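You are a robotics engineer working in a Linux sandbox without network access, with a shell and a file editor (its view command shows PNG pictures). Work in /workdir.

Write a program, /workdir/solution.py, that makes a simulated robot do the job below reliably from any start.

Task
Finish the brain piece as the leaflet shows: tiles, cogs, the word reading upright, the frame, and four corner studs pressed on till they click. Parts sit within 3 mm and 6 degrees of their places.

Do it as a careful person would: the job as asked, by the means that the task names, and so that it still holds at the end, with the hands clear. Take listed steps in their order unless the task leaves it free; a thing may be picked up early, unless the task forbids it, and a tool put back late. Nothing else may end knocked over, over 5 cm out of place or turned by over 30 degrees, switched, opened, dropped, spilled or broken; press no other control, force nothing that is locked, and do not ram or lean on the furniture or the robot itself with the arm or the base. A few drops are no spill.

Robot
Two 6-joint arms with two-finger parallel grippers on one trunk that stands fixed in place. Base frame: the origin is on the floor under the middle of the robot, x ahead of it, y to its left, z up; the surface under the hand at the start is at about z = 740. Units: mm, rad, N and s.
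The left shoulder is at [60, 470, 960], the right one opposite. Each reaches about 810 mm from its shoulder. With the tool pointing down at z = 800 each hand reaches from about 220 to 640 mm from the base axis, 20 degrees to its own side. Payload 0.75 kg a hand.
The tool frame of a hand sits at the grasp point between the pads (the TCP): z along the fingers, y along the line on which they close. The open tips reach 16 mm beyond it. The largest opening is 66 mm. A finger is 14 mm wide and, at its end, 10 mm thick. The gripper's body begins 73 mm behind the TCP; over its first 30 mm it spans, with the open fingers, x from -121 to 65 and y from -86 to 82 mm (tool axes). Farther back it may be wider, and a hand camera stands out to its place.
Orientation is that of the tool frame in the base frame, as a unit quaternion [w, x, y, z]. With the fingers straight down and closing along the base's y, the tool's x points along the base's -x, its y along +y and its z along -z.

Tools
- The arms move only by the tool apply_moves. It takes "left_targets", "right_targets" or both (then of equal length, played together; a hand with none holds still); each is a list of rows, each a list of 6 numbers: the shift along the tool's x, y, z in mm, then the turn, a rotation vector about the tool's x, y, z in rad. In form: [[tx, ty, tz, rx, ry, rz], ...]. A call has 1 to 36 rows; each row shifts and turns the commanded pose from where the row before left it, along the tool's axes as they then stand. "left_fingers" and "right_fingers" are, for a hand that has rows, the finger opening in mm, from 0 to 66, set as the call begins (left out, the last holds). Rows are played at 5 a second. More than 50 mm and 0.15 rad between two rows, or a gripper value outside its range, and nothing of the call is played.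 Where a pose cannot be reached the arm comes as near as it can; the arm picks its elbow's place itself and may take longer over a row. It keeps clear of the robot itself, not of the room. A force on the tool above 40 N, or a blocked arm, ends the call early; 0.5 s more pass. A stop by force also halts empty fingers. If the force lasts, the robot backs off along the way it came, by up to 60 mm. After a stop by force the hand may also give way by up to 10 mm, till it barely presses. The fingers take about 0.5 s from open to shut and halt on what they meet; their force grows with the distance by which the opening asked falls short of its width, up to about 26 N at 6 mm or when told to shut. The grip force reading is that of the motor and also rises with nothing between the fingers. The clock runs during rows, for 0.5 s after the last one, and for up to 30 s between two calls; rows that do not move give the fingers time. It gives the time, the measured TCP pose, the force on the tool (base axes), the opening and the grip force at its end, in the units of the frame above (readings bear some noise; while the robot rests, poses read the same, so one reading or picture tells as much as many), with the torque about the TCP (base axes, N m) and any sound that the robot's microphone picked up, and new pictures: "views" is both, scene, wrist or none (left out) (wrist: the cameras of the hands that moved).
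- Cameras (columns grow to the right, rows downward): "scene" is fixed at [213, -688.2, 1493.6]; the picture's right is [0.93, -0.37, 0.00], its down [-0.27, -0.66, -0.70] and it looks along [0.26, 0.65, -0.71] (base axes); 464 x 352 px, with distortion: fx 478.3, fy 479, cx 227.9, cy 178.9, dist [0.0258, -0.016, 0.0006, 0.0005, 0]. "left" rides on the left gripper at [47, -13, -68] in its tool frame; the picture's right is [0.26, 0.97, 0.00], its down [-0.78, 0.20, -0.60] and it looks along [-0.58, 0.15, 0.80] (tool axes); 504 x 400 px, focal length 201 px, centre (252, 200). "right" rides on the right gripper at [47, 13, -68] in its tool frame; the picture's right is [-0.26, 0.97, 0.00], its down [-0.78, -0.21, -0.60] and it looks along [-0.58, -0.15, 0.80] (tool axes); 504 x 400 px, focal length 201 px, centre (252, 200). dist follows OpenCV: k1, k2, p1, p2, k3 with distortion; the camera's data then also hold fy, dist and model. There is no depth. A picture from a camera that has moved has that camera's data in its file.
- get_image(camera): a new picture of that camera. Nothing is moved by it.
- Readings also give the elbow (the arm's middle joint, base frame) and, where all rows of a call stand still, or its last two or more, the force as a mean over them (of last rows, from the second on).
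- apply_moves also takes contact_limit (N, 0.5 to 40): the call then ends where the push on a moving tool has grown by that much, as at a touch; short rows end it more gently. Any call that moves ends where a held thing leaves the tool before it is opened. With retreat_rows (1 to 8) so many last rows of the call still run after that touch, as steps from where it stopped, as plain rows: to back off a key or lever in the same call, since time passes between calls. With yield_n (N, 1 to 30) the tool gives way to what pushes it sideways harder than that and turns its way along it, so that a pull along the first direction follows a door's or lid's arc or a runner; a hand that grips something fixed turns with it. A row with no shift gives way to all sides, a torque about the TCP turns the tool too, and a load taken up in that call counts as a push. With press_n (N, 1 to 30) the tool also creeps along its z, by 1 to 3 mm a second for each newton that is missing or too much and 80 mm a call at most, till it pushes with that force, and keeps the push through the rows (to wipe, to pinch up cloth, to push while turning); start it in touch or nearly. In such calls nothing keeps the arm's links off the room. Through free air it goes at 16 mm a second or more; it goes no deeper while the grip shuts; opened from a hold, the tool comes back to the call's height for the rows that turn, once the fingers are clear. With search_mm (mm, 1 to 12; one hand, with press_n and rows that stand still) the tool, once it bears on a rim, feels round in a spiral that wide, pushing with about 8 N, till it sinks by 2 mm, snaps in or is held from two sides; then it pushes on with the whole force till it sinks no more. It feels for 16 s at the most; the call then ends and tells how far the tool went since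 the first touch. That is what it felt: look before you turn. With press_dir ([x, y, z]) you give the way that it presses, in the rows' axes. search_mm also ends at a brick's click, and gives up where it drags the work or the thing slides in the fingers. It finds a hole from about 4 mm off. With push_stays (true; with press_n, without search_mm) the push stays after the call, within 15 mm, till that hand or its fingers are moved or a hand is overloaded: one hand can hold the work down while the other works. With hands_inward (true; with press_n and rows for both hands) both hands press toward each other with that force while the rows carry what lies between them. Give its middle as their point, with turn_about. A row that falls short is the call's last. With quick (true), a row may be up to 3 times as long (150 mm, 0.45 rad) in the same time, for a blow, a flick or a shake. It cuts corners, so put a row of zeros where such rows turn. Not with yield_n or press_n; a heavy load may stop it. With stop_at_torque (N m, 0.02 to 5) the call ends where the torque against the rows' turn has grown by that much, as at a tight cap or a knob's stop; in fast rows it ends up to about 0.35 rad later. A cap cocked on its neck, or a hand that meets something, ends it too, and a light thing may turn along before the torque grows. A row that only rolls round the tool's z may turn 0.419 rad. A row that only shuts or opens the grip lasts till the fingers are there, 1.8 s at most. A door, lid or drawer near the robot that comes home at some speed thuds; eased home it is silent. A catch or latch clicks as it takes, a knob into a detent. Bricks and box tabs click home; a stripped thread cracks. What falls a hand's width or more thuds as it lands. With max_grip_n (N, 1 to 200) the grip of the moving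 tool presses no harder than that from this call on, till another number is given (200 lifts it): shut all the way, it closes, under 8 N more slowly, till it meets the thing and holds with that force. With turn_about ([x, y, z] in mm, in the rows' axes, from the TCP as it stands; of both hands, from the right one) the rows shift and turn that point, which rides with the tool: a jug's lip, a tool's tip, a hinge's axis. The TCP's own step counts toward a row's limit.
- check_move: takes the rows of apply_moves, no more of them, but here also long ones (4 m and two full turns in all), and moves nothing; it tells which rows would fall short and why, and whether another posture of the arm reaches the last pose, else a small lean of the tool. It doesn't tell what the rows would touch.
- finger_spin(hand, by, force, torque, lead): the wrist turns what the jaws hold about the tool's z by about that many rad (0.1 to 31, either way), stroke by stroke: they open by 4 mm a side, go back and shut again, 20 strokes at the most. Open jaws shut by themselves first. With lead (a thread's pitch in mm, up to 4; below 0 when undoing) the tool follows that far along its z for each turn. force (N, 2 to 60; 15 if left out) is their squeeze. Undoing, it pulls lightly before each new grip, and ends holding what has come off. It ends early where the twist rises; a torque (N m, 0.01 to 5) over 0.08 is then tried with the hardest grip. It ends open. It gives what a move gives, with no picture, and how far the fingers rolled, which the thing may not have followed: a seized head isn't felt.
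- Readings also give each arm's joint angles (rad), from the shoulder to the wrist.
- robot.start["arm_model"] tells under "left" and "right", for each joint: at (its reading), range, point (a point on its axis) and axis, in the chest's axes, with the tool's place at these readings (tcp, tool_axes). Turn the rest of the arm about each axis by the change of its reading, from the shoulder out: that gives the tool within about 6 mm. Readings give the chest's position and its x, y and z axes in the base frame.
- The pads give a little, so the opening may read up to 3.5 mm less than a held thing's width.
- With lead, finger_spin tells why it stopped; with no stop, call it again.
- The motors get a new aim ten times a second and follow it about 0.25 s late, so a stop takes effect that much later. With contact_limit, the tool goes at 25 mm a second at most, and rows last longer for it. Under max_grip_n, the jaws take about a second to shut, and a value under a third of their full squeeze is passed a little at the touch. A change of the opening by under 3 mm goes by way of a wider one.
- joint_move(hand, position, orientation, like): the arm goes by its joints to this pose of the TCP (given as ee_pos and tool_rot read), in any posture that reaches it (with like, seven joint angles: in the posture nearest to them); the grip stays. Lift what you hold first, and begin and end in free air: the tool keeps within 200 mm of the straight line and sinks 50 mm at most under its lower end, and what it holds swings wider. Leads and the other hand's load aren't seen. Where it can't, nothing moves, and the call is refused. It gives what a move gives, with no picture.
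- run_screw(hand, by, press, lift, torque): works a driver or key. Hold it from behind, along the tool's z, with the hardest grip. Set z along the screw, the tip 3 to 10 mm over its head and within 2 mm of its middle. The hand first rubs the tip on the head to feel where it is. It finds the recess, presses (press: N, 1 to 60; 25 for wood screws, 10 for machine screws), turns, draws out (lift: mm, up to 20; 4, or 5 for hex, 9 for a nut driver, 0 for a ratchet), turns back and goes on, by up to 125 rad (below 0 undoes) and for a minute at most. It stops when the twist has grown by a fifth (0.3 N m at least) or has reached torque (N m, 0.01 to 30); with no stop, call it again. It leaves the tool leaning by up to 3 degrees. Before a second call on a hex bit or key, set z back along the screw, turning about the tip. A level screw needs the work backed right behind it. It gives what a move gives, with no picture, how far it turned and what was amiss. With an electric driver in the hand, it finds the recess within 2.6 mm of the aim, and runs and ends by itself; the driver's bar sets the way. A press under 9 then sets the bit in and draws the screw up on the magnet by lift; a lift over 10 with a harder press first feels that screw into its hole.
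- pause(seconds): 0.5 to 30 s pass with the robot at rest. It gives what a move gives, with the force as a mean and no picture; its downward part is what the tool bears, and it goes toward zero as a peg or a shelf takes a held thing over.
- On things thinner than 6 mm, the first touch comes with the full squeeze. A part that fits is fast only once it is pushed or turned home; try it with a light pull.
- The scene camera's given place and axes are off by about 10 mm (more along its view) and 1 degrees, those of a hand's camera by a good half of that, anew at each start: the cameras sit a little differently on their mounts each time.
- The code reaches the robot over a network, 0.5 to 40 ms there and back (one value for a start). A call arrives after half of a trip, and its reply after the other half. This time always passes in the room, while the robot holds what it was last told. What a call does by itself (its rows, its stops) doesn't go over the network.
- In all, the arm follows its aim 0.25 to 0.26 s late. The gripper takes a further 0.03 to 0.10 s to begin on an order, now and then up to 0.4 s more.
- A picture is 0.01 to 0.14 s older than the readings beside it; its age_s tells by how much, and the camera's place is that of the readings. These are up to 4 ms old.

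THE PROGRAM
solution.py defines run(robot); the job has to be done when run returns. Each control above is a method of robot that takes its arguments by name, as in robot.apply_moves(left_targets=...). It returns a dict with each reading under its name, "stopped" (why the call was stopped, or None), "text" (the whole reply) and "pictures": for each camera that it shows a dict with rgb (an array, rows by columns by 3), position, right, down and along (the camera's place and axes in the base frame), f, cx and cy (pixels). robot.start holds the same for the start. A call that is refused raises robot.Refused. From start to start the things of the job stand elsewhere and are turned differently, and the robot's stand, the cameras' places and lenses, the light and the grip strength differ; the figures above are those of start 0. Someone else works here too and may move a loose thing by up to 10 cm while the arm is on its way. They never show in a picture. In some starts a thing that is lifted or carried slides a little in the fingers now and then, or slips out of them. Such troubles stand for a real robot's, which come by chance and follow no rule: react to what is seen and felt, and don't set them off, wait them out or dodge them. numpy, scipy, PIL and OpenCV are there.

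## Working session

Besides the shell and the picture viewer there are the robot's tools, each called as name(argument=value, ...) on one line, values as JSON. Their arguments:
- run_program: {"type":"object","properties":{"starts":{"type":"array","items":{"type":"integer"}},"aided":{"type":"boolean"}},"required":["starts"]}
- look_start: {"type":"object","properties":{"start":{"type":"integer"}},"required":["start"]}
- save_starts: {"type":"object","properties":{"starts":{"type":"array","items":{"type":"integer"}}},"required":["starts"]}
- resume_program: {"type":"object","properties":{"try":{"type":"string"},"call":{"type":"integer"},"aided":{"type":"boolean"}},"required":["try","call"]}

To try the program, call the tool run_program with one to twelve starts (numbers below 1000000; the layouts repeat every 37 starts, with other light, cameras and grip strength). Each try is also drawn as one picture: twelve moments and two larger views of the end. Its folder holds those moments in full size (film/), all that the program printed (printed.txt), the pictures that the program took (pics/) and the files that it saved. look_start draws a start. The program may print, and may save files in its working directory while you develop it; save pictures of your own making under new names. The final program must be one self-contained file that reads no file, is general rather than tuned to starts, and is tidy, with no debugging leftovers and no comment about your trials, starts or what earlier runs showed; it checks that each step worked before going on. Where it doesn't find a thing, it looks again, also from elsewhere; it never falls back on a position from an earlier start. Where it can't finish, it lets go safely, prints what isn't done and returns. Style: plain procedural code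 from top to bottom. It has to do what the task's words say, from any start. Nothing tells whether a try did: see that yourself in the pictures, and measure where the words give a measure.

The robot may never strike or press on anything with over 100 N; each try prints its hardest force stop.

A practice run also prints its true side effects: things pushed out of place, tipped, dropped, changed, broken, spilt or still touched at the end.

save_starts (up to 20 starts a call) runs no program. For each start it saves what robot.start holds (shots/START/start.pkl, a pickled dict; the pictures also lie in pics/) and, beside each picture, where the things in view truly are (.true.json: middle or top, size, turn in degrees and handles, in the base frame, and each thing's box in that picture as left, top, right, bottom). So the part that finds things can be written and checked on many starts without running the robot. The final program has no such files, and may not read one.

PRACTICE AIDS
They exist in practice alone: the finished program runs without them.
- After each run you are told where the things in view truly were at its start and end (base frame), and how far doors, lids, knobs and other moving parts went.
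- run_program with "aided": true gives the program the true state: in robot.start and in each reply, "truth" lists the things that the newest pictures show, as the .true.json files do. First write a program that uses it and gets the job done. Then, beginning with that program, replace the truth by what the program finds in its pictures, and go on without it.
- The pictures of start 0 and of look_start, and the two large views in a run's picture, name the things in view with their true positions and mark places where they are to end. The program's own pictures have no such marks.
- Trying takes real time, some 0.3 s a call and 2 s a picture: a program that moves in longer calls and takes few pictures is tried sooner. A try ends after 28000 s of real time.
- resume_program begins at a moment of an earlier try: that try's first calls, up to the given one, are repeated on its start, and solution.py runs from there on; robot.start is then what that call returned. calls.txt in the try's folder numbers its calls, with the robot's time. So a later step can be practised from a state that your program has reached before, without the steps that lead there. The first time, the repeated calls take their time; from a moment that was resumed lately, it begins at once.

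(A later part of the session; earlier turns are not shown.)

run_program(starts=[12,5,1,2], aided=true)

```text
start 12: the program ran to its end; ended at 938 s after 626 calls; force stops 0; side effects: none; picture: runs/015_start12/film.png
truly, at the start (base frame, mm): mounted brain panel middle [402.0, 0.0, 764.0], turned -90.0 degrees; teal flower tile middle [590.0, 106.0, 754.0], turned 122.0 degrees; red flower tile middle [363.0, -177.0, 754.0], turned 168.0 degrees; large cog middle [444.0, 164.0, 750.0], turned -163.0 degrees; small cog middle [583.0, -43.0, 750.0], turned 103.0 degrees; word block middle [382.0, -241.0, 753.0], turned -78.0 degrees; teal frame bar middle [474.0, 409.0, 752.0], turned 6.0 degrees; red frame bar middle [507.0, -245.0, 755.0], turned -90.0 degrees; teal frame bar middle [505.0, 287.0, 755.0], turned -23.0 degrees; red frame bar middle [565.0, -245.0, 755.0], turned -90.0 degrees; corner stud middle [357.0, 135.0, 754.0], turned -146.0 degrees; corner stud middle [259.0, 3.0, 748.0], turned -88.0 degrees; corner stud middle [306.0, -152.0, 754.0], turned -71.0 degrees; corner stud middle [297.0, -220.0, 754.0], turned -145.0 degrees; gray project board middle [442.0, 0.0, 743.0], turned -90.0 degrees
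truly, at the end (base frame, mm): mounted brain panel middle [409.0, 4.0, 764.0], turned -91.0 degrees; teal flower tile middle [451.0, -34.0, 761.0], turned 89.0 degrees; red flower tile middle [386.0, -36.0, 761.0], turned 179.0 degrees; large cog middle [363.0, 51.0, 765.0], turned -162.0 degrees; small cog middle [407.0, 59.0, 765.0], turned 124.0 degrees; word block middle [351.0, -17.0, 758.0], turned -91.0 degrees; teal frame bar middle [408.0, -84.0, 765.0], turned 179.0 degrees; red frame bar middle [321.0, 6.0, 765.0], turned -91.0 degrees; teal frame bar middle [410.0, 92.0, 765.0], turned 179.0 degrees; red frame bar middle [497.0, 4.0, 765.0], turned -91.0 degrees; corner stud middle [322.0, 93.0, 783.0], turned -104.0 degrees; corner stud middle [498.0, 91.0, 782.0], turned -103.0 degrees; corner stud middle [320.0, -83.0, 782.0], turned -78.0 degrees; corner stud middle [496.0, -85.0, 782.0], turned -169.0 degrees; red t-shirt middle [412.0, -750.0, 742.0]

start 5: the program ran to its end; ended at 1034 s after 698 calls; force stops 0; side effects: none; picture: runs/015_start5/film.png
truly, at the start (base frame, mm): mounted brain panel middle [452.0, -50.0, 764.0], turned -90.0 degrees; teal flower tile middle [575.0, 71.0, 754.0], turned -78.0 degrees; red flower tile middle [497.0, -258.0, 754.0], turned 142.0 degrees; large cog middle [343.0, 279.0, 750.0], turned -143.0 degrees; small cog middle [299.0, -51.0, 744.0], turned 1.0 degrees; word block middle [516.0, 123.0, 753.0], turned -7.0 degrees; teal frame bar middle [506.0, 245.0, 755.0], turned -4.0 degrees; red frame bar middle [557.0, -295.0, 755.0], turned -90.0 degrees; teal frame bar middle [540.0, 322.0, 755.0], turned -177.0 degrees; red frame bar middle [615.0, -295.0, 755.0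], turned -90.0 degrees; corner stud middle [431.0, -183.0, 754.0], turned -61.0 degrees; corner stud middle [435.0, 156.0, 754.0], turned -46.0 degrees; corner stud middle [325.0, -260.0, 751.0], turned 60.0 degrees; corner stud middle [456.0, -250.0, 754.0], turned 84.0 degrees; gray project board middle [492.0, -50.0, 743.0], turned -90.0 degrees
truly, at the end (base frame, mm): mounted brain panel middle [461.0, -49.0, 764.0], turned -90.0 degrees; teal flower tile middle [503.0, -87.0, 761.0], turned 0.0 degrees; red flower tile middle [437.0, -89.0, 761.0], turned 179.0 degrees; large cog middle [413.0, -2.0, 765.0], turned -132.0 degrees; small cog middle [457.0, 5.0, 765.0], turned 34.0 degrees; word block middle [403.0, -71.0, 758.0], turned -90.0 degrees; teal frame bar middle [461.0, 39.0, 765.0], turned 0.0 degrees; red frame bar middle [372.0, -49.0, 765.0], turned -90.0 degrees; teal frame bar middle [460.0, -138.0, 765.0], turned 0.0 degrees; red frame bar middle [549.0, -50.0, 765.0], turned -90.0 degrees; corner stud middle [549.0, 38.0, 782.0], turned -168.0 degrees; corner stud middle [373.0, 39.0, 782.0], turned 3.0 degrees; corner stud middle [372.0, -137.0, 782.0], turned 11.0 degrees; corner stud middle [548.0, -138.0, 782.0], turned 160.0 degrees

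start 1: the program ran to its end; ended at 1302 s after 849 calls; force stops 2, the hardest at 40 N; side effects: none; picture: runs/015_start1/film.png
truly, at the start (base frame, mm): mounted brain panel middle [452.0, -50.0, 764.0], turned -90.0 degrees; teal flower tile middle [312.0, -54.0, 748.0], turned 111.0 degrees; red flower tile middle [320.0, -94.0, 751.0], turned 156.0 degrees; large cog middle [306.0, 147.0, 744.0], turned -84.0 degrees; small cog middle [691.0, -332.0, 744.0], turned 103.0 degrees; word block middle [443.0, -206.0, 753.0], turned -127.0 degrees; teal frame bar middle [513.0, 186.0, 755.0], turned -135.0 degrees; red frame bar middle [404.0, -372.0, 755.0], turned 163.0 degrees; teal frame bar middle [414.0, 385.0, 749.0], turned 180.0 degrees; red frame bar middle [611.0, -311.0, 755.0], turned 85.0 degrees; corner stud middle [323.0, 230.0, 751.0], turned -121.0 degrees; corner stud middle [302.0, 52.0, 748.0], turned 173.0 degrees; corner stud middle [506.0, -246.0, 754.0], turned -105.0 degrees; corner stud middle [614.0, -162.0, 754.0], turned 142.0 degrees; gray project board middle [492.0, -50.0, 743.0], turned -90.0 degrees
truly, at the end (base frame, mm): mounted brain panel middle [460.0, -44.0, 764.0], turned -89.0 degrees; teal flower tile middle [503.0, -81.0, 761.0], turned 91.0 degrees; red flower tile middle [437.0, -85.0, 761.0], turned -89.0 degrees; large cog middle [413.0, 2.0, 765.0], turned -101.0 degrees; small cog middle [456.0, 11.0, 765.0], turned 129.0 degrees; word block middle [403.0, -67.0, 758.0], turned -89.0 degrees; teal frame bar middle [459.0, 43.0, 765.0], turned 1.0 degrees; red frame bar middle [372.0, -46.0, 765.0], turned -89.0 degrees; teal frame bar middle [461.0, -133.0, 765.0], turned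 1.0 degrees; red frame bar middle [549.0, -43.0, 765.0], turned 91.0 degrees; corner stud middle [549.0, -131.0, 782.0], turned 109.0 degrees; corner stud middle [371.0, 42.0, 782.0], turned -173.0 degrees; corner stud middle [373.0, -134.0, 782.0], turned -140.0 degrees; corner stud middle [547.0, 45.0, 782.0], turned 144.0 degrees
The left arm was stopped: stopped in row 26 (left hand): the force on the tool passed its limit at 40 N (the readings are from after the stop); the commanded pose is now the measured one
The left arm was stopped: stopped in row 3 (left hand): the force on the tool passed its limit at 40 N (the readings are from after the stop); the commanded pose is now the measured one

start 2: the program ran to its end; ended at 1010 s after 606 calls; force stops 1, the hardest at 41 N; side effects: none; picture: runs/015_start2/film.png
truly, at the start (base frame, mm): mounted brain panel middle [452.0, 50.0, 764.0], turned -90.0 degrees; teal flower tile middle [450.0, 225.0, 754.0], turned -161.0 degrees; red flower tile middle [299.0, -137.0, 748.0], turned -42.0 degrees; large cog middle [536.0, 275.0, 750.0], turned 44.0 degrees; small cog middle [362.0, -200.0, 750.0], turned -76.0 degrees; word block middle [613.0, 14.0, 753.0], turned 31.0 degrees; teal frame bar middle [304.0, 201.0, 749.0], turned -88.0 degrees; red frame bar middle [544.0, -182.0, 755.0], turned -90.0 degrees; teal frame bar middle [489.0, 398.0, 755.0], turned 0.0 degrees; red frame bar middle [662.0, -271.0, 754.0], turned -116.0 degrees; corner stud middle [438.0, 284.0, 754.0], turned 49.0 degrees; corner stud middle [621.0, 340.0, 754.0], turned -7.0 degrees; corner stud middle [450.0, -177.0, 754.0], turned -20.0 degrees; corner stud middle [504.0, -119.0, 754.0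], turned 127.0 degrees; gray project board middle [492.0, 50.0, 743.0], turned -90.0 degrees
truly, at the end (base frame, mm): mounted brain panel middle [452.0, 49.0, 764.0], turned -91.0 degrees; teal flower tile middle [494.0, 10.0, 761.0], turned 179.0 degrees; red flower tile middle [428.0, 9.0, 761.0], turned -1.0 degrees; large cog middle [406.0, 96.0, 765.0], turned 29.0 degrees; small cog middle [449.0, 104.0, 765.0], turned 74.0 degrees; word block middle [613.0, 14.0, 753.0], turned 31.0 degrees; teal frame bar middle [453.0, 136.0, 765.0], turned 179.0 degrees; red frame bar middle [363.0, 50.0, 765.0], turned -91.0 degrees; teal frame bar middle [450.0, -40.0, 765.0], turned -1.0 degrees; red frame bar middle [539.0, 47.0, 765.0], turned -91.0 degrees; corner stud middle [365.0, 138.0, 782.0], turned 36.0 degrees; corner stud middle [541.0, 135.0, 782.0], turned -35.0 degrees; corner stud middle [538.0, -41.0, 783.0], turned 61.0 degrees; corner stud middle [362.0, -38.0, 782.0], turned 139.0 degrees; red t-shirt middle [462.0, -700.0, 742.0]
Not done: word
The right arm was stopped: stopped in row 4 (right hand): the force on the tool passed its limit at 41 N (the readings are from after the stop); the commanded pose is now the measured one
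```

```bash
cd /workdir; grep -v '    lower\|    feel' runs/015_start12/notes.txt | cut -c1-190 | head -230
```

```text
20|56|76 SURVEY True [403.26  -3.  ] -90.18232407146635 [('teal bar', '0.91', 474, 406), ('teal bar', '0.88', 508, 284), ('red bar', '0.89', 508, -250), ('red bar', '0.87', 566, -250), ('wor
20|56|76 STEP 0 red tile
20|56|78   travel right 0 [ 346.37 -128.41  837.15]
22|74|89   inspect red tile True 0.92 [ 363.1  -179.8   755.71] tilt 0 yaw -12 False
22|74|89   plan right final True gap 5 rough False lean 0 0 reach 423 536 [379.14 -39.82 776.7 ]
22|74|89   travel right 0 [ 363.81 -176.37  821.91]
23|78|92   hover 0.96 n 90 [-0.27  0.35 -0.66] [ 0.35  0.44 -0.25]
24|79|94   hover 0.95 n 90 [ 0.06 -0.01 -0.33] [ 0.77 -0.22 -0.22]
32|86|99   closed w 16.2 of 17.0 [ 0.31 -0.03  0.41] 33.1
33|87|101   held 0.92 n 52 w 16.2 [-0.   -0.52 -0.27] [-0.65 -0.16 -0.24]
33|87|101   travel right 0 [379.05 -39.66 811.28]
34|91|105   held 0.94 n 53 w 16.2 [-0.33  1.56  0.  ] [ 0.03 -0.12  0.46]
34|91|105   panel 0.91 n 171 [-0.09  0.43  0.16] [-0.03 -0.01 -0.01] [403.15  -2.59]
34|91|105   travel right 0 [378.67 -39.89 811.83]
35|94|108   held 0.93 n 52 w 16.2 [-0.26  0.25 -0.  ] [-0.04  0.05  0.25]
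35|94|109   panel 0.89 n 176 [ 0.05 -0.2   0.01] [ 0.01 -0.02 -0.01] [403.22  -2.81]
47|104|121   held 0.92 n 35 w 16.2 [ 0.07 -1.35 -0.02] [ 0.23  0.2  -0.77]
47|104|121   left 6.0 tilt 0.9 [0.97 0.86 5.86]
50|106|126   held 0.80 n 29 w 16.2 [ 0.1  -0.1   0.13] [ 0.2 -0.  -0.5]
50|106|126   left 1.3 tilt 0.8 [-0.04  0.58  1.15]
53|110|131   travel right 0 [356.19   1.9  844.31]
55|116|136   panel 0.89 n 699 [0.38 0.79 0.02] [-0.18  0.01 -0.08] [403.4   -1.96]
55|116|136   check 0.84 n 113 True lift 2.1 [ 0.95  0.76  1.64  2.4  -0.62  0.31] [0.83 0.82 0.84 0.83]
55|116|136 STEP 1 teal tile
55|116|137   travel right 0 [ 310. -400.  980.]
57|121|140   travel left 0 [609.43 143.3  839.69]
59|127|147   inspect teal tile True 0.89 [591.8  102.84 754.25] tilt 2 yaw -58 False
59|127|147   plan left final True gap 5 rough False lean 26 25 reach 559 571 [445.43 -35.79 778.99]
59|127|148   travel left 0 [588.21 106.04 822.61]
60|132|151   hover 0.88 n 70 [-0.1  -0.44 -0.47] [0.07 0.55 0.81]
61|133|153   hover 0.92 n 70 [ 0.1  -0.09 -0.28] [-0.7   0.08 -0.23]
71|142|161   closed w 16.4 of 17.0 [-2.96  0.49 -3.1 ] 33.4
72|143|164   held 0.87 n 41 w 16.4 [-0.26  0.9   0.26] [-0.77  0.06  0.11]
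72|143|164   travel left 0 [445.26 -33.3  809.09]
73|148|169   held 0.90 n 40 w 16.4 [-0.03  0.45 -0.18] [ 0.43  0.04 -0.43]
73|148|169   panel 0.92 n 140 [-0.61 -0.1  -0.42] [ 0.21  0.03 -0.03] [403.01  -2.  ]
86|158|183   held 0.81 n 29 w 16.4 [-0.02 -0.38 -0.09] [-0.   -0.25 -0.19]
86|158|183   left 7.0 tilt 0.5 [0.79 0.91 6.88]
88|162|192   held 0.86 n 27 w 16.4 [ 0.04 -0.14 -0.09] [-0.02  0.19 -0.02]
88|162|192   left 4.0 tilt 0.4 [0.52 0.64 3.89]
90|164|196   slid? 0.62 -> 0.65
90|164|196   held 0.62 n 31 w 16.4 [-0.08  0.   -0.08] [ 0.05 -0.11 -0.07]
90|164|196   left 3.9 tilt 0.5 [0.54 0.63 3.82]
93|169|207   held 0.79 n 27 w 16.4 [ 0.09  0.05 -0.01] [ 0.04  0.19 -0.06]
93|169|207   left 4.0 tilt 0.5 [0.78 0.85 3.88]
96|174|217   held 0.82 n 27 w 16.4 [-0.12  0.04 -0.06] [ 0.06 -0.12 -0.08]
96|174|217   left 4.1 tilt 0.5 [0.72 0.7  4.  ]
98|178|225   held 0.77 n 29 w 16.4 [ 0.03 -0.01  0.09] [-0.04 -0.14  0.03]
98|178|225   left 3.7 tilt 0.2 [1.66 0.85 3.68]
101|182|234   held 0.68 n 32 w 16.4 [0.07 0.02 0.16] [ 0.02 -0.05 -0.02]
101|182|234   left 3.8 tilt 0.2 [1.35 0.8  3.77]
106|189|247   held 0.77 n 31 w 16.4 [ 0.03 -0.03 -0.01] [-0.01 -0.04 -0.01]
106|189|247   left 4.0 tilt 0.4 [1.52 1.21 3.88]
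108|191|250   travel left 0 [445.11 -34.24 808.58]
109|194|253   held 0.85 n 44 w 16.4 [-0.13  0.15  0.03] [-0.48  0.29  0.75]
109|194|253   panel 0.89 n 146 [ 1.22 -0.68 -0.25] [ 0.2   0.01 -0.1 ] [404.47  -2.6 ]
123|205|269   held 0.88 n 26 w 16.4 [ 0.01 -0.46 -0.13] [-0.15 -0.18  0.07]
123|205|269   left 3.5 tilt 0.8 [ 2.05 -0.01  3.32]
126|208|275   held 0.89 n 26 w 16.4 [ 0.08 -0.1  -0.04] [-0.06 -0.01  0.05]
126|208|275   left 3.8 tilt 1.3 [3.17 0.77 3.54]
130|214|287   held 0.88 n 26 w 16.4 [0.04 0.03 0.01] [-0.05  0.07  0.07]
130|214|287   left 3.7 tilt 1.0 [3.46 0.98 3.47]
133|218|295   held 0.90 n 24 w 16.4 [-0.04  0.03  0.02] [-0.05  0.    0.09]
133|218|295   left 3.1 tilt 0.6 [3.19 1.13 2.96]
135|222|303   held 0.91 n 25 w 16.4 [-0.04 -0.01 -0.01] [-0.06  0.03  0.08]
135|222|303   left 2.9 tilt 0.3 [2.78 1.21 2.88]
138|227|313   held 0.87 n 24 w 16.4 [-0.04 -0.04 -0.07] [ 0.08  0.27 -0.12]
138|227|313   left 3.0 tilt 0.2 [1.   0.9  2.99]
140|231|321   held 0.90 n 24 w 16.4 [-0.07  0.01  0.1 ] [-0.11 -0.26  0.15]
140|231|321   left 3.0 tilt 0.4 [0.9  0.81 2.88]
143|235|327   travel left 0 [310. 400. 980.]
145|241|331   travel right 0 [418.72  -5.56 848.36]
147|248|338   panel 0.88 n 494 [ 0.26  2.31 -0.05] [0.18 0.04 0.43] [404.55  -0.84]
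147|248|338   check 0.86 n 101 True lift 2.0 [-0.47  0.57  1.73 -0.11  1.5  -0.19] [0.86 0.81 0.83 0.38]
147|248|338 STEP 2 small cog
147|248|339   travel right 0 [541.88 -24.14 840.82]
149|252|345   inspect small cog True 0.92 [583.69 -46.49 751.11] tilt 0 yaw -5 False
149|252|345   plan right final True gap 5 rough False lean 30 30 reach 569 520 [398.    49.77 781.33]
149|252|345   travel right 0 [579.79 -49.74 816.94]
150|255|348   hover 0.90 n 50 [ 0.26  0.12 -0.31] [-0.01  0.03 -0.19]
151|257|350   hover 0.89 n 50 [-0.19 -0.02 -0.09] [ 0.14 -0.11  0.15]
160|264|357   closed w 29.9 of 32.0 [ 0.3   1.64 -1.19] 32.7
161|266|360   held 0.89 n 48 w 29.9 [-0.5  -0.41 -0.8 ] [ 0.44 -0.17 -0.69]
161|266|361   travel right 0 [398.66  51.33 819.09]
162|270|365   held 0.91 n 48 w 29.9 [0.21 0.14 0.08] [ 0.1   0.03 -0.22]
162|270|365   panel 0.90 n 145 [-0.12 -0.61 -0.21] [0.19 0.34 0.06] [404.7   -1.07]
175|281|380   held 0.91 n 48 w 29.9 [ 0.04 -0.01 -0.16] [ 0.02  0.01 -0.07]
175|281|380   left 8.1 tilt 1.2 [-0.41 -0.7   8.07]
181|285|388   held 0.88 n 34 w 29.9 [ 0.05 -0.    0.06] [-0.03  0.01 -0.03]
181|285|388   left 0.9 tilt 0.9 [0.57 0.17 0.83]
184|289|393   travel right 0 [ 310. -400.  980.]
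186|296|398   travel left 0 [444.83  71.88 857.12]
188|301|403   panel 0.86 n 749 [ 0.18  0.15 -0.11] [-0.02 -0.11 -0.08] [404.82  -1.15]
188|301|404   check 0.84 n 75 True lift 0.6 [ 0.58  0.24  0.54 -0.29 -0.46 -0.  ] [0.82 0.49 0.52 0.83 0.53 0.54 0.84 0.41 0.44 0.82 0.47 0.57]
188|301|404 STEP 3 large cog
188|301|405   travel left 0 [491.33 181.31 847.1 ]
190|307|410   inspect large cog True 0.85 [446.11 161.07 750.16] tilt 0 yaw -2 False
190|307|410   plan left final True gap 5 rough False lean 0 0 reach 498 522 [360.85  44.1  779.  ]
190|307|410   travel left 0 [449.07 159.21 813.66]
191|310|413   hover 0.88 n 70 [-0.35 -0.28  0.45] [-0.01 -0.1  -0.09]
192|312|415   hover 0.85 n 70 [-0.04  0.13 -0.46] [ 0.13  0.07 -0.22]
200|319|420   closed w 44.8 of 48.0 [-1.52 -0.18 -0.49] 32.6
201|320|422   held 0.84 n 66 w 44.8 [0.04 0.34 0.27] [ 0.31 -0.07 -0.5 ]
201|320|423   travel left 0 [359.85  44.78 817.  ]
202|324|427   held 0.79 n 66 w 44.8 [ 0.08  0.09 -0.5 ] [ 0.09 -0.02 -0.24]
202|324|427   panel 0.95 n 251 [-0.28 -0.19  0.11] [-0.04  0.02 -0.03] [404.46  -1.35]
213|333|437   held 0.83 n 66 w 44.8 [-0.23  0.1   0.4 ] [ 0.11  0.04 -0.1 ]
213|333|437   left 11.6 tilt 0.4 [ 0.41  0.18 11.61]
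215|337|443   held 0.83 n 66 w 44.8 [-0.21  0.01  0.17] [0.02 0.03 0.  ]
215|337|443   left 4.3 tilt 1.3 [0.15 0.1  4.22]
220|341|449   held 0.79 n 52 w 44.8 [-0.08  0.14 -0.23] [ 0.04  0.02 -0.08]
220|341|449   left 0.3 tilt 1.4 [ 0.21 -0.03  0.2 ]
223|345|453   travel left 0 [407.21  53.37 862.41]
225|350|458   panel 0.83 n 738 [ 0.36 -0.28 -0.22] [-0.05 -0.06  0.05] [404.74  -1.67]
225|350|459   check 0.75 n 114 True lift 0.7 [ 0.58 -0.15  0.62 -1.1  -0.2  -0.  ] [0.75 0.45 0.75 0.75 0.43 0.75 0.75 0.42 0.75 0.75 0.44 0.75]
225|350|459 STEP 4 word
225|350|460   travel left 0 [310. 400. 980.]
227|356|464   travel right 0 [ 376.71 -198.44  855.5 ]
229|362|470   inspect word True 0.83 [ 382.02 -243.78  753.77] tilt 0 yaw -78 False
229|362|470   plan right final True gap 5 rough False lean 0 0 reach 395 534 [346.75 -20.18 773.2 ]
229|362|470   travel right 0 [ 381.29 -240.36  819.47]
230|366|474   hover 0.91 n 174 [ 0.17  0.82 -1.37] [ 2.43  0.24 -0.24]
231|368|476   hover 0.89 n 174 [-0.36 -0.18 -0.08] [-1.83  0.18  0.2 ]
239|375|481   closed w 14.8 of 16.0 [0.86 0.31 0.09] 32.9
240|376|483   held 0.89 n 105 w 14.8 [ 1.01 -0.2  -0.44] [ 0.07 -0.17 -0.26]
240|376|483   travel right 0 [346.56 -19.2  805.01]
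241|380|487   held 0.88 n 105 w 14.8 [ 0.07 -0.05  0.22] [ 0.09 -0.11 -0.36]
241|380|487   panel 0.97 n 80 [ 0.27  1.11 -0.07] [-0.05 -0.03  0.01] [404.96  -0.57]
252|389|496   held 0.96 n 69 w 14.8 [-0.06 -0.65 -0.08] [-0.24 -0.05  0.17]
252|389|496   left 0.8 tilt 0.5 [ 0.44 -0.16  0.55]
254|391|500   held 0.95 n 69 w 14.8 [ 0.02 -0.12 -0.03] [-0.03 -0.02  0.06]
254|391|500   left 0.6 tilt 0.8 [-0.51  0.28  0.16]
257|395|505   travel right 0 [321.26  20.63 859.59]
259|400|510   panel 0.87 n 689 [4.32 2.17 0.05] [-0.07  0.03 -0.34] [409.33   1.6 ]
259|400|510   check 0.90 n 220 True lift 1.9 [ 0.12 -0.45  1.58 -2.06  0.02  0.03] [0.9  0.9  0.73 0.69]
259|400|510 STEP 5 teal bar
259|400|511   travel right 0 [ 310. -400.  980.]
261|406|515   travel left 0 [498.1 333.1 920. ]
263|411|523   inspect teal bar True 0.87 [507.36 285.29 753.89] tilt 0 yaw 157 False
263|411|523   plan left final True gap 5 rough False lean 0 0 reach 443 546 [450.32  89.37 779.2 ]
263|411|523   travel left 0 [469.84 300.96 817.9 ]
264|418|528   hover 0.85 n 136 [ 0.22 -1.03 -0.39] [-0.14 -0.04 -0.02]
265|420|530   hover 0.77 n 130 [ 0.01 -0.23  0.14] [ 0.02 -0.07 -0.  ]
273|427|536   closed w 23.0 of 24.0 [0.32 0.15 0.35] 32.9
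274|428|538   held 0.72 n 116 w 23.0 [0.03 0.01 0.03] [ 0.24  0.01 -0.49]
274|428|539   travel left 0 [449.69  89.43 830.23]
275|436|546   held 0.73 n 116 w 23.0 [-0.12 -0.01 -0.08] [-0.12  0.04 -0.16]
275|436|546   panel 0.99 n 122 [-0.82  0.28 -0.03] [ 0.28  0.05 -0.12] [408.69   2.02]
286|444|556   held 0.71 n 114 w 23.0 [-0.12  0.1   0.11] [-0.01 -0.02 -0.12]
286|444|556   left 24.8 tilt 0.4 [ 0.72 -1.21 24.22]
292|452|568   held 0.68 n 108 w 23.0 [-0.29 -0.02 -0.03] [-0.28  0.11  0.11]
292|452|568   left 19.5 tilt 0.9 [ 0.15 -0.2  17.9 ]
302|460|583   held 0.71 n 100 w 23.0 [ 0.01  0.28 -0.03] [0.03 0.01 0.05]
302|460|583   left 1.8 tilt 0.6 [ 0.35 -0.66  0.72]
305|464|588   travel left 0 [454.38  79.88 931.79]
307|471|595   panel 0.85 n 754 [ 2.02 -0.71 -0.42] [ 0.18 -0.04 -0.49] [410.55   0.79]
307|471|596   check 0.66 n 241 True lift 0.7 [ 0.57 -0.6   0.2   0.1   0.3  -0.04] [0.66 0.64 0.57 0.65]
307|471|596 STEP 6 teal bar
307|471|596   travel left 0 [441.7  444.28 914.  ]
309|480|608   inspect teal bar True 0.86 [476.71 408.   751.35] tilt 8 yaw 6 False
309|480|609   plan left final False gap 5 rough False lean 9 5 reach 360 565 [254.   -78.07 763.92]
309|480|610   travel left 0 [434.97 408.5  816.49]
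310|489|615   hover 0.85 n 144 [ 0.51 -0.89 -0.25] [-0.14  0.03 -0.05]
311|490|617   hover 0.77 n 124 [-0.19 -0.13 -0.36] [-0.15  0.08 -0.01]
319|497|623   closed w 23.2 of 24.0 [-0.95  1.1   0.21] 33.0
320|499|626   held 0.78 n 119 w 23.0 [ 0.35 -0.1   0.19] [ 0.17 -0.3  -0.81]
320|499|626   travel left 0 [254.   -78.07 783.92]
321|505|632   held 0.76 n 119 w 23.0 [ 0.47 -0.15 -0.01] [-0.23 -0.04  0.53]
330|513|641   travel left 0 [310. 400. 980.]
332|520|645   travel right 0 [249.25 -71.23 913.84]
334|525|651   inspect teal bar True 0.80 [ 254.84 -120.09  749.05] tilt 0 yaw -90 False
334|525|652   plan right final True gap 5 rough False lean 0 0 reach 366 493 [368.63 -86.54 779.2 ]
334|525|652   travel right 0 [ 254.78 -160.59  813.25]
335|531|656   hover 0.84 n 192 [ 0.03 -0.03 -1.1 ] [ 1.05  0.61 -0.05]
336|532|658   hover 0.74 n 181 [ 0.48  0.28 -0.05] [ 1.11  0.21 -0.07]
344|539|664   closed w 23.0 of 24.0 [ 0.85  1.32 -0.16] 32.3
345|541|666   held 0.79 n 150 w 23.0 [-1.49  0.47 -0.44] [-0.29  0.19 -0.77]
345|541|667   travel right 0 [369.   -86.09 829.15]
346|546|672   held 0.82 n 150 w 23.0 [0.28 0.08 0.01] [-0.05  0.02 -0.08]
346|546|672   panel 1.00 n 47 [-0.35  0.05  0.53] [-0.03 -0.01  0.03] [410.12   0.86]
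358|556|685   held 0.79 n 150 w 22.9 [-0.01 -0.12  0.07] [-0.04 -0.02 -0.17]
358|556|685   left 21.8 tilt 0.9 [ 0.17 -0.14 20.87]
366|562|696   held 0.80 n 141 w 22.9 [-0.25  0.1   0.07] [ 0.09  0.03 -0.06]
366|562|696   left 7.2 tilt 0.9 [ 0.03 -0.47  6.16]
370|568|707   held 0.81 n 111 w 22.9 [-0.28 -0.61  0.08] [-0.22 -0.01 -0.37]
370|568|707   left 0.1 tilt 0.6 [ 0.   -0.61 -0.1 ]
373|572|712   travel right 0 [363.44 -81.04 931.7 ]
375|579|719   panel 0.91 n 672 [ 0.26  0.23 -0.16] [-0.08  0.03 -0.02] [410.15   1.21]
375|579|720   check 0.68 n 242 True lift 0.5 [-0.57 -0.3  -0.16  1.27 -0.22  0.08] [0.67 0.68 0.68 0.67]
375|579|720 STEP 7 red bar
375|579|720   travel right 0 [ 507.91 -199.91  920.  ]
377|586|728   inspect red bar True 0.79 [ 506.99 -248.61  755.37] tilt 0 yaw 90 False
377|586|728   plan right final True gap 5 rough False lean 0 0 reach 476 492 [321.26 -53.87 779.2 ]
377|586|729   travel right 0 [ 506.93 -305.11  819.57]
378|590|733   hover 0.89 n 191 [-0.86  0.81 -0.15] [-0.16  0.04 -0.15]
379|592|736   hover 0.89 n 191 [ 0.17 -0.17  0.21] [-0.75  0.08  0.04]
387|599|743   closed w 22.8 of 24.0 [-1.    0.15  0.4 ] 32.6
388|600|745   held 0.87 n 162 w 22.8 [ 0.49 -0.12  0.48] [-0.42 -0.64  0.26]
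388|600|746   travel right 0 [321.61 -55.13 823.97]
389|605|751   held 0.83 n 162 w 22.8 [0.05 0.15 0.02] [ 0.07  0.14 -0.2 ]
389|605|752   panel 1.00 n 45 [ 0.43  0.23 -0.19] [-0.01 -0.02 -0.02] [410.59   1.38]
400|614|764   held 0.80 n 161 w 22.8 [-0.41 -0.46 -0.11] [-0.09  0.06 -0.3 ]
400|614|764   left 16.7 tilt 0.2 [ 0.81 -0.03 16.39]
402|618|771   held 0.83 n 161 w 22.8 [ 0.4  -0.08 -0.01] [-0.02 -0.08 -0.01]
402|618|771   left 13.3 tilt 0.3 [-0.05  1.07 12.73]
410|624|784   held 0.86 n 140 w 22.8 [ 0.26 -0.4   0.02] [-0.12 -0.08 -0.21]
410|624|784   left 1.1 tilt 0.3 [0.55 1.   0.99]
413|628|790   travel right 0 [292.36  38.32 932.09]
415|634|797   panel 0.89 n 567 [-0.01  0.59  0.36] [ 0.09  0.01 -0.1 ] [410.92   1.87]
415|634|797   check 0.76 n 337 True lift 2.1 [0.94 1.13 1.62 2.17 0.03 0.01] [0.76 0.76 0.76 0.76]
415|634|797 STEP 8 red bar
415|634|797   travel right 0 [ 554.97 -205.73  921.29]
417|640|805   inspect red bar True 0.85 [ 564.7  -248.54  755.27] tilt 0 yaw 90 False
417|640|805   plan right final True gap 5 rough False lean 10 10 reach 520 577 [497.84 -59.07 780.52]
417|640|805   travel right 0 [ 564.54 -307.91  820.78]
418|645|809   hover 0.89 n 197 [-0.7   0.61 -0.03] [-0.51 -0.01 -0.02]
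419|647|812   hover 0.87 n 197 [ 0.32  0.09 -0.15] [-0.6  -0.06  0.04]
427|654|818   closed w 22.9 of 24.0 [-0.46  0.19 -0.29] 32.8
428|656|820   held 0.85 n 142 w 22.9 [ 0.26 -0.09  0.21] [ 0.01 -0.35 -0.16]
428|656|821   travel right 0 [498.04 -59.29 824.08]
429|660|826   held 0.84 n 142 w 22.9 [ 0.01 -0.05 -0.06] [ 0.02 -0.    0.14]
429|660|826   panel 1.00 n 47 [-0.9   0.19 -0.23] [ 0.02 -0.   -0.  ] [410.06   2.06]
439|668|838   held 0.84 n 144 w 22.9 [-0.27 -0.04  0.04] [ 0.01 -0.02  0.09]
439|668|838   left 17.9 tilt 0.7 [ 0.14  0.31 16.87]
441|672|846   held 0.84 n 140 w 22.9 [-0.56  0.1   0.14] [0.05 0.02 0.24]
441|672|846   left 12.0 tilt 1.2 [ 0.56  0.26 10.63]
445|676|854   held 0.86 n 141 w 22.9 [-0.36 -0.12  0.08] [-0.03  0.09 -0.13]
445|676|854   left 11.0 tilt 1.3 [ 0.65 -0.26 10.07]
448|680|868   held 0.85 n 134 w 22.9 [-0.11 -0.69 -0.11] [-0.22  0.14 -0.7 ]
448|680|868   left 9.5 tilt 1.7 [1.17 0.26 8.78]
```

View /workdir/runs/015_start12/film.png

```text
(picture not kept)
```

```bash
cd /workdir; awk -F'|' '$1>=60 && $1<=72' runs/015_start12/notes.txt | cut -c1-170; echo; grep -v '    lower\|    feel\|travel\|hover\|held' runs/015_start12/notes.txt | cut -c1-190 | awk -F'|' '$1>=448'
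```

```text
60|132|151   hover 0.88 n 70 [-0.1  -0.44 -0.47] [0.07 0.55 0.81]
61|133|153   hover 0.92 n 70 [ 0.1  -0.09 -0.28] [-0.7   0.08 -0.23]
61|133|153     lower 22.8 push -0.5 [-1.   -0.07] -0.18 [ 0.12  2.38  0.87 -0.05 -0.31 -0.01] tilt 0.9
62|134|154     lower 19.7 push -0.1 [-1.29 -0.37] -0.06 [-0.39  2.62  1.35  0.06 -0.33  0.05] tilt 1.0
63|135|154     lower 16.5 push 0.4 [-0.68 -0.29] -0.21 [-0.43  2.89  0.78  0.03 -0.38 -0.  ] tilt 1.0
64|136|155     lower 9.4 push 1.0 [1.49 0.29] 0.15 [-0.39  3.32 -0.62  0.09 -0.36  0.08] tilt 0.6
65|136|156     lower 5.0 push -0.2 [1.55 0.18] 0.13 [ 0.11  2.68 -1.04 -0.02 -0.39 -0.02] tilt 0.7
66|137|156     lower 3.7 push -0.7 [-1.23  0.48] 0.17 [-0.12  2.33  2.06 -0.05 -0.37 -0.03] tilt 1.3
67|138|157     lower 2.1 push -1.3 [-0.77 -0.39] -0.03 [-0.13  1.94 -1.11  0.04  0.09  0.  ] tilt 1.4
68|139|158     lower 1.7 push 0.1 [-1.48 -0.96] -0.31 [-0.74  2.8   0.63  0.04 -0.41  0.03] tilt 1.5
69|140|159     lower -2.2 push -0.6 [0.56 1.2 ] 0.18 [-0.26  2.35 -1.15 -0.11  0.16 -0.07] tilt 0.8
71|142|161   closed w 16.4 of 17.0 [-2.96  0.49 -3.1 ] 33.4
72|143|164   held 0.87 n 41 w 16.4 [-0.26  0.9   0.26] [-0.77  0.06  0.11]
72|143|164   travel left 0 [445.26 -33.3  809.09]

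448|680|868   left 9.5 tilt 1.7 [1.17 0.26 8.78]
450|684|879   left 9.5 tilt 1.9 [1.38 0.06 8.71]
452|688|889   left 8.9 tilt 2.2 [1.07 0.03 6.66]
458|696|907   left 1.6 tilt 2.5 [0.86 0.67 0.91]
463|705|919   panel 0.74 n 302 [ 0.33  0.07 -0.08] [ 0.03 -0.07 -0.02] [410.5    1.94]
463|705|919   check 0.93 n 208 True lift 0.8 [ 0.73  0.4   0.54  0.87  0.06 -0.08] [0.93 0.93 0.93 0.93]
463|705|919 STEP 9 stud
467|716|931   inspect stud True 0.66 [358.82 131.54 752.98] tilt 0 yaw 2 False
467|716|931   plan left final True gap 5 rough False lean 0 0 reach 454 466 [326.56  89.03 792.2 ]
477|729|945   closed w 17.5 of 19.0 [-0.69 -0.2   0.07] 32.5
479|735|954   slid? 0.63 -> 0.56
479|735|954   panel 0.92 n 88 [-0.27 -0.36 -0.24] [ 0.09 -0.09 -0.12] [410.15   1.29]
492|746|971   slid? 0.46 -> 0.46
492|746|971   left 2.1 tilt 1.0 [ 0.18 -0.75  2.06]
494|748|977   left -0.1 tilt 1.1 [ 0.02 -0.72 -0.11]
495|749|983 HEARD snap
495|749|983   pressed 6 [324.68  90.68 772.15] push 11.6 [-0.28  7.65  5.8   0.11 -0.26  0.02] [ 0.    5.06  1.4   0.02 -0.05  0.  ]
496|750|988 HEARD pop
500|757|997   panel 0.84 n 351 [-0.08 -0.57 -0.48] [ 0.15 -0.08  0.18] [410.48   0.92]
500|757|997   check 0.93 n 50 True lift 0.9 [ 0.13 -1.01  0.84 -2.46 -1.84 -0.04] [0.88 0.91 0.91 0.93]
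500|757|997 STEP 10 stud
502|762|1004   inspect stud True 0.79 [259.54  -0.27 747.88] tilt 0 yaw -1 False
502|762|1004   plan left final True gap 5 rough False lean 5 5 reach 499 569 [501.45  85.88 792.92]
512|775|1017   closed w 17.7 of 19.0 [-0.08 -0.48 -0.83] 32.6
514|781|1026   panel 0.97 n 62 [-0.07  0.77 -0.6 ] [0.14 0.08 0.01] [410.6    1.75]
526|791|1043   slid? 0.49 -> 0.57
526|791|1043   left 1.2 tilt 1.0 [-0.18  0.17  1.21]
527|792|1046   left 1.2 tilt 1.1 [-0.1   0.29  1.2 ]
528|793|1050 HEARD snap
528|793|1050   pressed 6 [500.21  88.37 773.38] push 6.5 [-0.02  6.32  2.04 -0.09  0.24 -0.  ] [0.   6.02 1.78 0.02 0.06 0.  ]
533|802|1061   panel 0.76 n 198 [-0.14  0.78 -1.55] [ 0.07 -0.56  0.06] [410.62   1.37]
533|802|1061   check 0.77 n 46 True lift 0.8 [-0.01 -0.13  0.63  2.64  2.73 -0.06] [0.77 0.71 0.53 0.77]
533|802|1061 STEP 11 stud
537|813|1072   inspect stud True 0.86 [ 306.38 -154.39  754.05] tilt 0 yaw -4 False
537|813|1072   plan right final True gap 5 rough False lean 0 0 reach 404 470 [323.72 -82.75 792.2 ]
547|825|1083   closed w 18.0 of 19.0 [ 0.23  0.06 -0.43] 32.7
549|830|1089   slid? 0.54 -> 0.69
549|830|1090   panel 0.99 n 62 [-0.18  0.3  -0.22] [ 0.07 -0.01  0.01] [410.52   1.67]
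550|833|1093   panel 0.96 n 78 [-0.17 -0.25 -0.17] [ 0.14 -0.07  0.08] [410.4    1.45]
562|842|1108   left 0.6 tilt 0.5 [0.24 0.38 0.58]
563|844|1111   left 0.4 tilt 0.5 [0.29 0.49 0.41]
564|845|1115 HEARD snap
564|845|1115   pressed 6 [321.72 -84.87 772.86] push 3.2 [ 0.18  3.98  1.45 -0.07  0.23  0.01] [ 0.    5.27  1.48 -0.05  0.05 -0.  ]
569|853|1125   panel 0.87 n 335 [ 0.11 -0.39  0.35] [-0.16  0.08 -0.04] [410.27   1.18]
569|853|1125   check 0.74 n 70 True lift 2.1 [-0.59  0.99  1.85  5.05  3.6  -0.16] [0.71 0.69 0.74 0.68]
569|853|1125 STEP 12 stud
571|858|1134   inspect stud True 0.87 [ 296.69 -222.27  755.14] tilt 5 yaw -3 True
571|858|1136   plan right final False gap 5 rough False lean 1 5 reach 350 382 [ 317.46 -212.54  764.31]
581|875|1150   closed w 17.1 of 19.0 [ 0.84 -0.01  0.19] 32.8
594|895|1177   inspect stud True 0.83 [ 313.23 -216.94  754.53] tilt 0 yaw -2 False
594|895|1177   plan right final True gap 5 rough False lean 5 5 reach 343 568 [497.47 -86.18 792.92]
604|907|1188   closed w 17.3 of 19.0 [-0.76 -0.03 -0.59] 33.1
606|913|1197   panel 0.99 n 51 [-0.47 -0.11 -0.16] [ 0.05  0.16 -0.1 ] [410.03   1.39]
617|922|1210   slid? 0.52 -> 0.55
617|922|1210   left 1.7 tilt 0.9 [0.2  0.15 1.65]
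618|923|1213   left 1.8 tilt 0.9 [0.23 0.02 1.8 ]
619|924|1217 HEARD snap
619|924|1217   pressed 6 [497.12 -88.2  774.07] push 10.2 [ 0.17  8.55  6.13  0.12 -0.46  0.08] [ 0.    6.12  1.8  -0.14  0.08 -0.  ]
624|933|1227   panel 0.81 n 151 [-0.38 -0.04  0.36] [ 0.2  -0.01 -0.06] [410.17   1.45]
624|933|1227   check 0.88 n 50 True lift 0.4 [ 1.09  0.1   0.31  1.41 -3.    0.04] [0.83 0.88 0.48 0.81]
626|938|1231 END [array([[ -3.52, -38.02, -17.88,  -1.76,  -5.44,  -2.67],
```

```bash
cd /workdir; for s in 5 1 2; do echo == $s; grep 'STEP\|SURVEY\|STOPPED\|check\|END' runs/015_start$s/notes.txt | cut -c1-150; done
```

```text
== 5
20|56|78 SURVEY True [452.32 -49.45] -89.62561816007286 [('teal bar', '0.91', 538, 322), ('teal bar', '0.85', 504, 246), ('red bar', '0.86', 560, -294
20|56|78 STEP 0 red tile
56|117|140   check 0.86 n 114 True lift 2.1 [-0.4   0.85  1.59  1.73  1.6   0.35] [0.85 0.85 0.86 0.49]
56|117|140 STEP 1 teal tile
121|224|260   check 0.89 n 110 True lift 1.5 [-0.45 -0.12  1.5  -0.1   0.12 -0.5 ] [0.89 0.87 0.87 0.89]
121|224|260 STEP 2 small cog
160|276|321   check 0.91 n 72 True lift 0.3 [-0.   -0.14  0.17  0.6  -1.37  0.01] [0.61 0.91 0.91 0.55 0.91 0.91 0.45 0.51 0.45 0.51 0.91 0.91]
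160|276|321 STEP 3 large cog
199|328|392   check 0.85 n 112 True lift 0.3 [ 0.23 -0.19  0.29 -0.64  0.12  0.  ] [0.85 0.48 0.85 0.85 0.52 0.85 0.84 0.47 0.84 0.85 0.52 0.85]
199|328|392 STEP 4 word
234|385|451   check 0.95 n 224 True lift 1.0 [ 0.45 -0.31  0.82 -0.7   0.19  0.2 ] [0.95 0.95 0.95 0.95]
234|385|451 STEP 5 teal bar
282|450|523   check 0.77 n 235 True lift 1.1 [-0.36  0.52 -0.06 -1.27 -0.5  -0.22] [0.76 0.77 0.76 0.77]
282|450|523 STEP 6 teal bar
348|549|635   check 0.67 n 233 True lift 0.1 [-0.5  -0.12 -0.27  1.22  0.04 -0.07] [0.66 0.67 0.67 0.66]
348|549|635 STEP 7 red bar
392|609|718   check 0.87 n 213 True lift 0.7 [0.26 0.97 0.09 2.51 0.06 0.05] [0.87 0.87 0.86 0.83]
392|609|718 STEP 8 red bar
475|711|895   check 0.90 n 228 True lift 0.9 [ 0.69 -0.34  0.38  0.83  0.19  0.01] [0.89 0.89 0.9  0.9 ]
475|711|895 STEP 9 stud
533|792|1008   check 0.89 n 49 True lift 0.9 [-0.17 -0.34  0.77  0.34  2.51 -0.01] [0.89 0.82 0.75 0.78]
533|792|1008 STEP 10 stud
574|856|1086   check 0.83 n 53 True lift 0.7 [ 0.09  0.15  0.62 -1.46 -1.68 -0.02] [0.83 0.79 0.35 0.83]
574|856|1086 STEP 11 stud
634|939|1194   check 0.91 n 50 True lift 0.4 [ 0.21  0.69  0.27  1.33 -2.63  0.03] [0.91 0.74 0.72 0.88]
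634|939|1194 STEP 12 stud
696|1028|1316   check 0.83 n 51 True lift 0.6 [-0.33 -0.78  0.52 -2.71 -0.39 -0.01] [0.83 0.78 0.43 0.77]
698|1034|1320 END [array([[ -2.89, -36.22, -15.23,  -1.9 ,  -4.43,  -2.46],
== 1
20|56|80 SURVEY True [450.04 -47.3 ] -89.87416786806169 [('teal bar', '0.92', 410, 386), ('teal bar', '0.92', 510, 188), ('red bar', '0.85', 402, -370
20|56|80 STEP 0 red tile
104|195|256   check 0.82 n 105 True lift 1.5 [ 0.08  0.62  1.32 -0.96 -0.56  0.53] [0.82 0.82 0.82 0.82]
104|195|256 STEP 1 teal tile
140|244|316   check 0.89 n 110 True lift 1.3 [-0.42  0.74  1.1   0.6   0.9  -0.68] [0.89 0.88 0.47 0.88]
140|244|316 STEP 2 small cog
176|290|374   check 0.89 n 74 True lift -0.3 [ 0.57 -0.79 -0.33 -0.84  0.05  0.  ] [0.89 0.51 0.59 0.89 0.5  0.46 0.35 0.34 0.4  0.89 0.55 0.64]
176|290|374 STEP 3 large cog
215|344|431   check 0.86 n 112 True lift 0.7 [ 0.28  0.14  0.65 -0.53 -0.16 -0.  ] [0.85 0.53 0.85 0.86 0.51 0.85 0.84 0.49 0.77 0.86 0.56 0.86]
215|344|431 STEP 4 word
250|397|487   check 0.95 n 216 True lift 1.0 [-0.16 -0.46  0.88 -0.78 -0.08 -0.03] [0.95 0.95 0.67 0.7 ]
250|397|487 STEP 5 teal bar
267|431|515 STOPPED stopped in row 26 (left hand): the force on the tool passed its limit at 40 N (the readings are from after the stop); the commande
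269|432|519 STOPPED stopped in row 3 (left hand): the force on the tool passed its limit at 40 N (the readings are from after the stop); the commanded
301|469|561   check 0.76 n 234 True lift 0.8 [-0.73  0.63  0.02 -0.84 -0.34 -0.15] [0.75 0.72 0.73 0.76]
301|469|561 STEP 6 teal bar
374|579|688   check 0.66 n 247 True lift 0.8 [-0.69  0.19 -0.33  1.19 -0.53 -0.12] [0.66 0.66 0.65 0.66]
374|579|688 STEP 7 red bar
449|683|841   check 0.88 n 220 True lift 0.6 [ 0.47 -1.13 -0.04 -2.28 -0.08  0.  ] [0.88 0.86 0.87 0.87]
449|683|841 STEP 8 red bar
489|739|913   check 0.98 n 197 True lift 0.3 [ 0.56 -0.52  0.04  0.86  0.03  0.04] [0.98 0.98 0.98 0.98]
489|739|913 STEP 9 stud
523|787|979   check 0.87 n 51 True lift 0.3 [ 0.19 -0.52  0.27 -1.54 -0.46 -0.01] [0.83 0.87 0.82 0.87]
523|787|979 STEP 10 stud
562|850|1062   check 0.60 n 66 True lift 1.3 [-0.01  0.    1.25 -1.78  0.66  0.01] [0.6  0.56 0.4  0.55]
562|850|1062 STEP 11 stud
622|935|1172   check 0.76 n 57 True lift 0.6 [ 0.37  0.35  0.59 -1.27 -0.66 -0.01] [0.71 0.66 0.7  0.76]
622|935|1172 STEP 12 stud
847|1297|1614   check 0.73 n 52 True lift -0.1 [ 0.36  0.69 -0.18 -0.53  1.3   0.01] [0.71 0.7  0.45 0.73]
849|1302|1618 END [array([[ -2.41, -37.23, -12.86,   0.12,  -1.79,   2.04],
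== 2
20|56|78 SURVEY True [449.47  53.92] -89.40977844127161 [('teal bar', '0.95', 484, 402), ('teal bar', '0.89', 300, 204), ('red bar', '0.87', 546, -176
20|56|78 STEP 0 red tile
54|114|132   check 0.86 n 110 True lift 1.3 [ 0.03 -0.81  1.29  0.31 -0.08  0.09] [0.85 0.85 0.86 0.85]
54|114|132 STEP 1 teal tile
94|173|203   check 0.89 n 110 True lift 1.6 [ 0.06  0.73  1.34  0.13  1.8  -0.14] [0.89 0.89 0.48 0.89]
94|173|203 STEP 2 small cog
134|237|273   check 0.85 n 74 True lift 0.4 [-0.32 -0.57  0.34 -0.63  0.23  0.  ] [0.84 0.53 0.53 0.84 0.57 0.52 0.85 0.47 0.4  0.84 0.49 0.56]
134|237|273 STEP 3 large cog
170|284|326   check 0.82 n 112 True lift 0.6 [ 0.36  0.08  0.57 -0.62 -0.49 -0.  ] [0.82 0.39 0.82 0.82 0.39 0.82 0.82 0.41 0.82 0.82 0.42 0.82]
170|284|326 STEP 4 word
198|435|523 STEP 5 teal bar
241|500|597   check 0.70 n 242 True lift 0.6 [ 0.61 -0.31 -0.16  1.24  0.31 -0.09] [0.68 0.69 0.7  0.68]
241|500|597 STEP 6 teal bar
287|565|673   check 0.72 n 243 True lift 0.6 [ 0.52 -0.22  0.34  0.15  0.12  0.23] [0.71 0.72 0.72 0.71]
287|565|673 STEP 7 red bar
331|627|754   check 0.86 n 219 True lift 1.0 [ 0.79  1.11 -0.21  2.49  0.39  0.  ] [0.81 0.82 0.86 0.81]
331|627|754 STEP 8 red bar
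418|752|957   check 0.92 n 210 True lift 1.2 [-0.69  0.37  0.39  1.21 -0.34  0.46] [0.92 0.92 0.92 0.92]
418|752|957 STEP 9 stud
454|798|1029   check 0.84 n 51 True lift 0.4 [ 0.45 -0.64  0.36 -1.53 -1.08 -0.01] [0.84 0.83 0.73 0.79]
454|798|1029 STEP 10 stud
487|843|1089   check 0.76 n 52 True lift 0.3 [-0.04 -0.25  0.18 -3.21  1.05  0.03] [0.72 0.76 0.41 0.66]
487|843|1089 STEP 11 stud
523|893|1150   check 0.94 n 48 True lift 0.1 [ 0.67  1.1   0.06  1.06 -1.59  0.01] [0.91 0.94 0.82 0.91]
523|893|1150 STEP 12 stud
579|975|1258 STOPPED stopped in row 4 (right hand): the force on the tool passed its limit at 41 N (the readings are from after the stop); the command
604|1005|1298   check 0.53 n 58 True lift 1.9 [ 0.45 -1.17  1.59 -9.91 -1.69 -0.15] [0.47 0.48 0.35 0.53]
606|1010|1301 END [array([[ -2.42, -41.62, -12.22,  -0.5 ,  -5.04,  -3.74],
```

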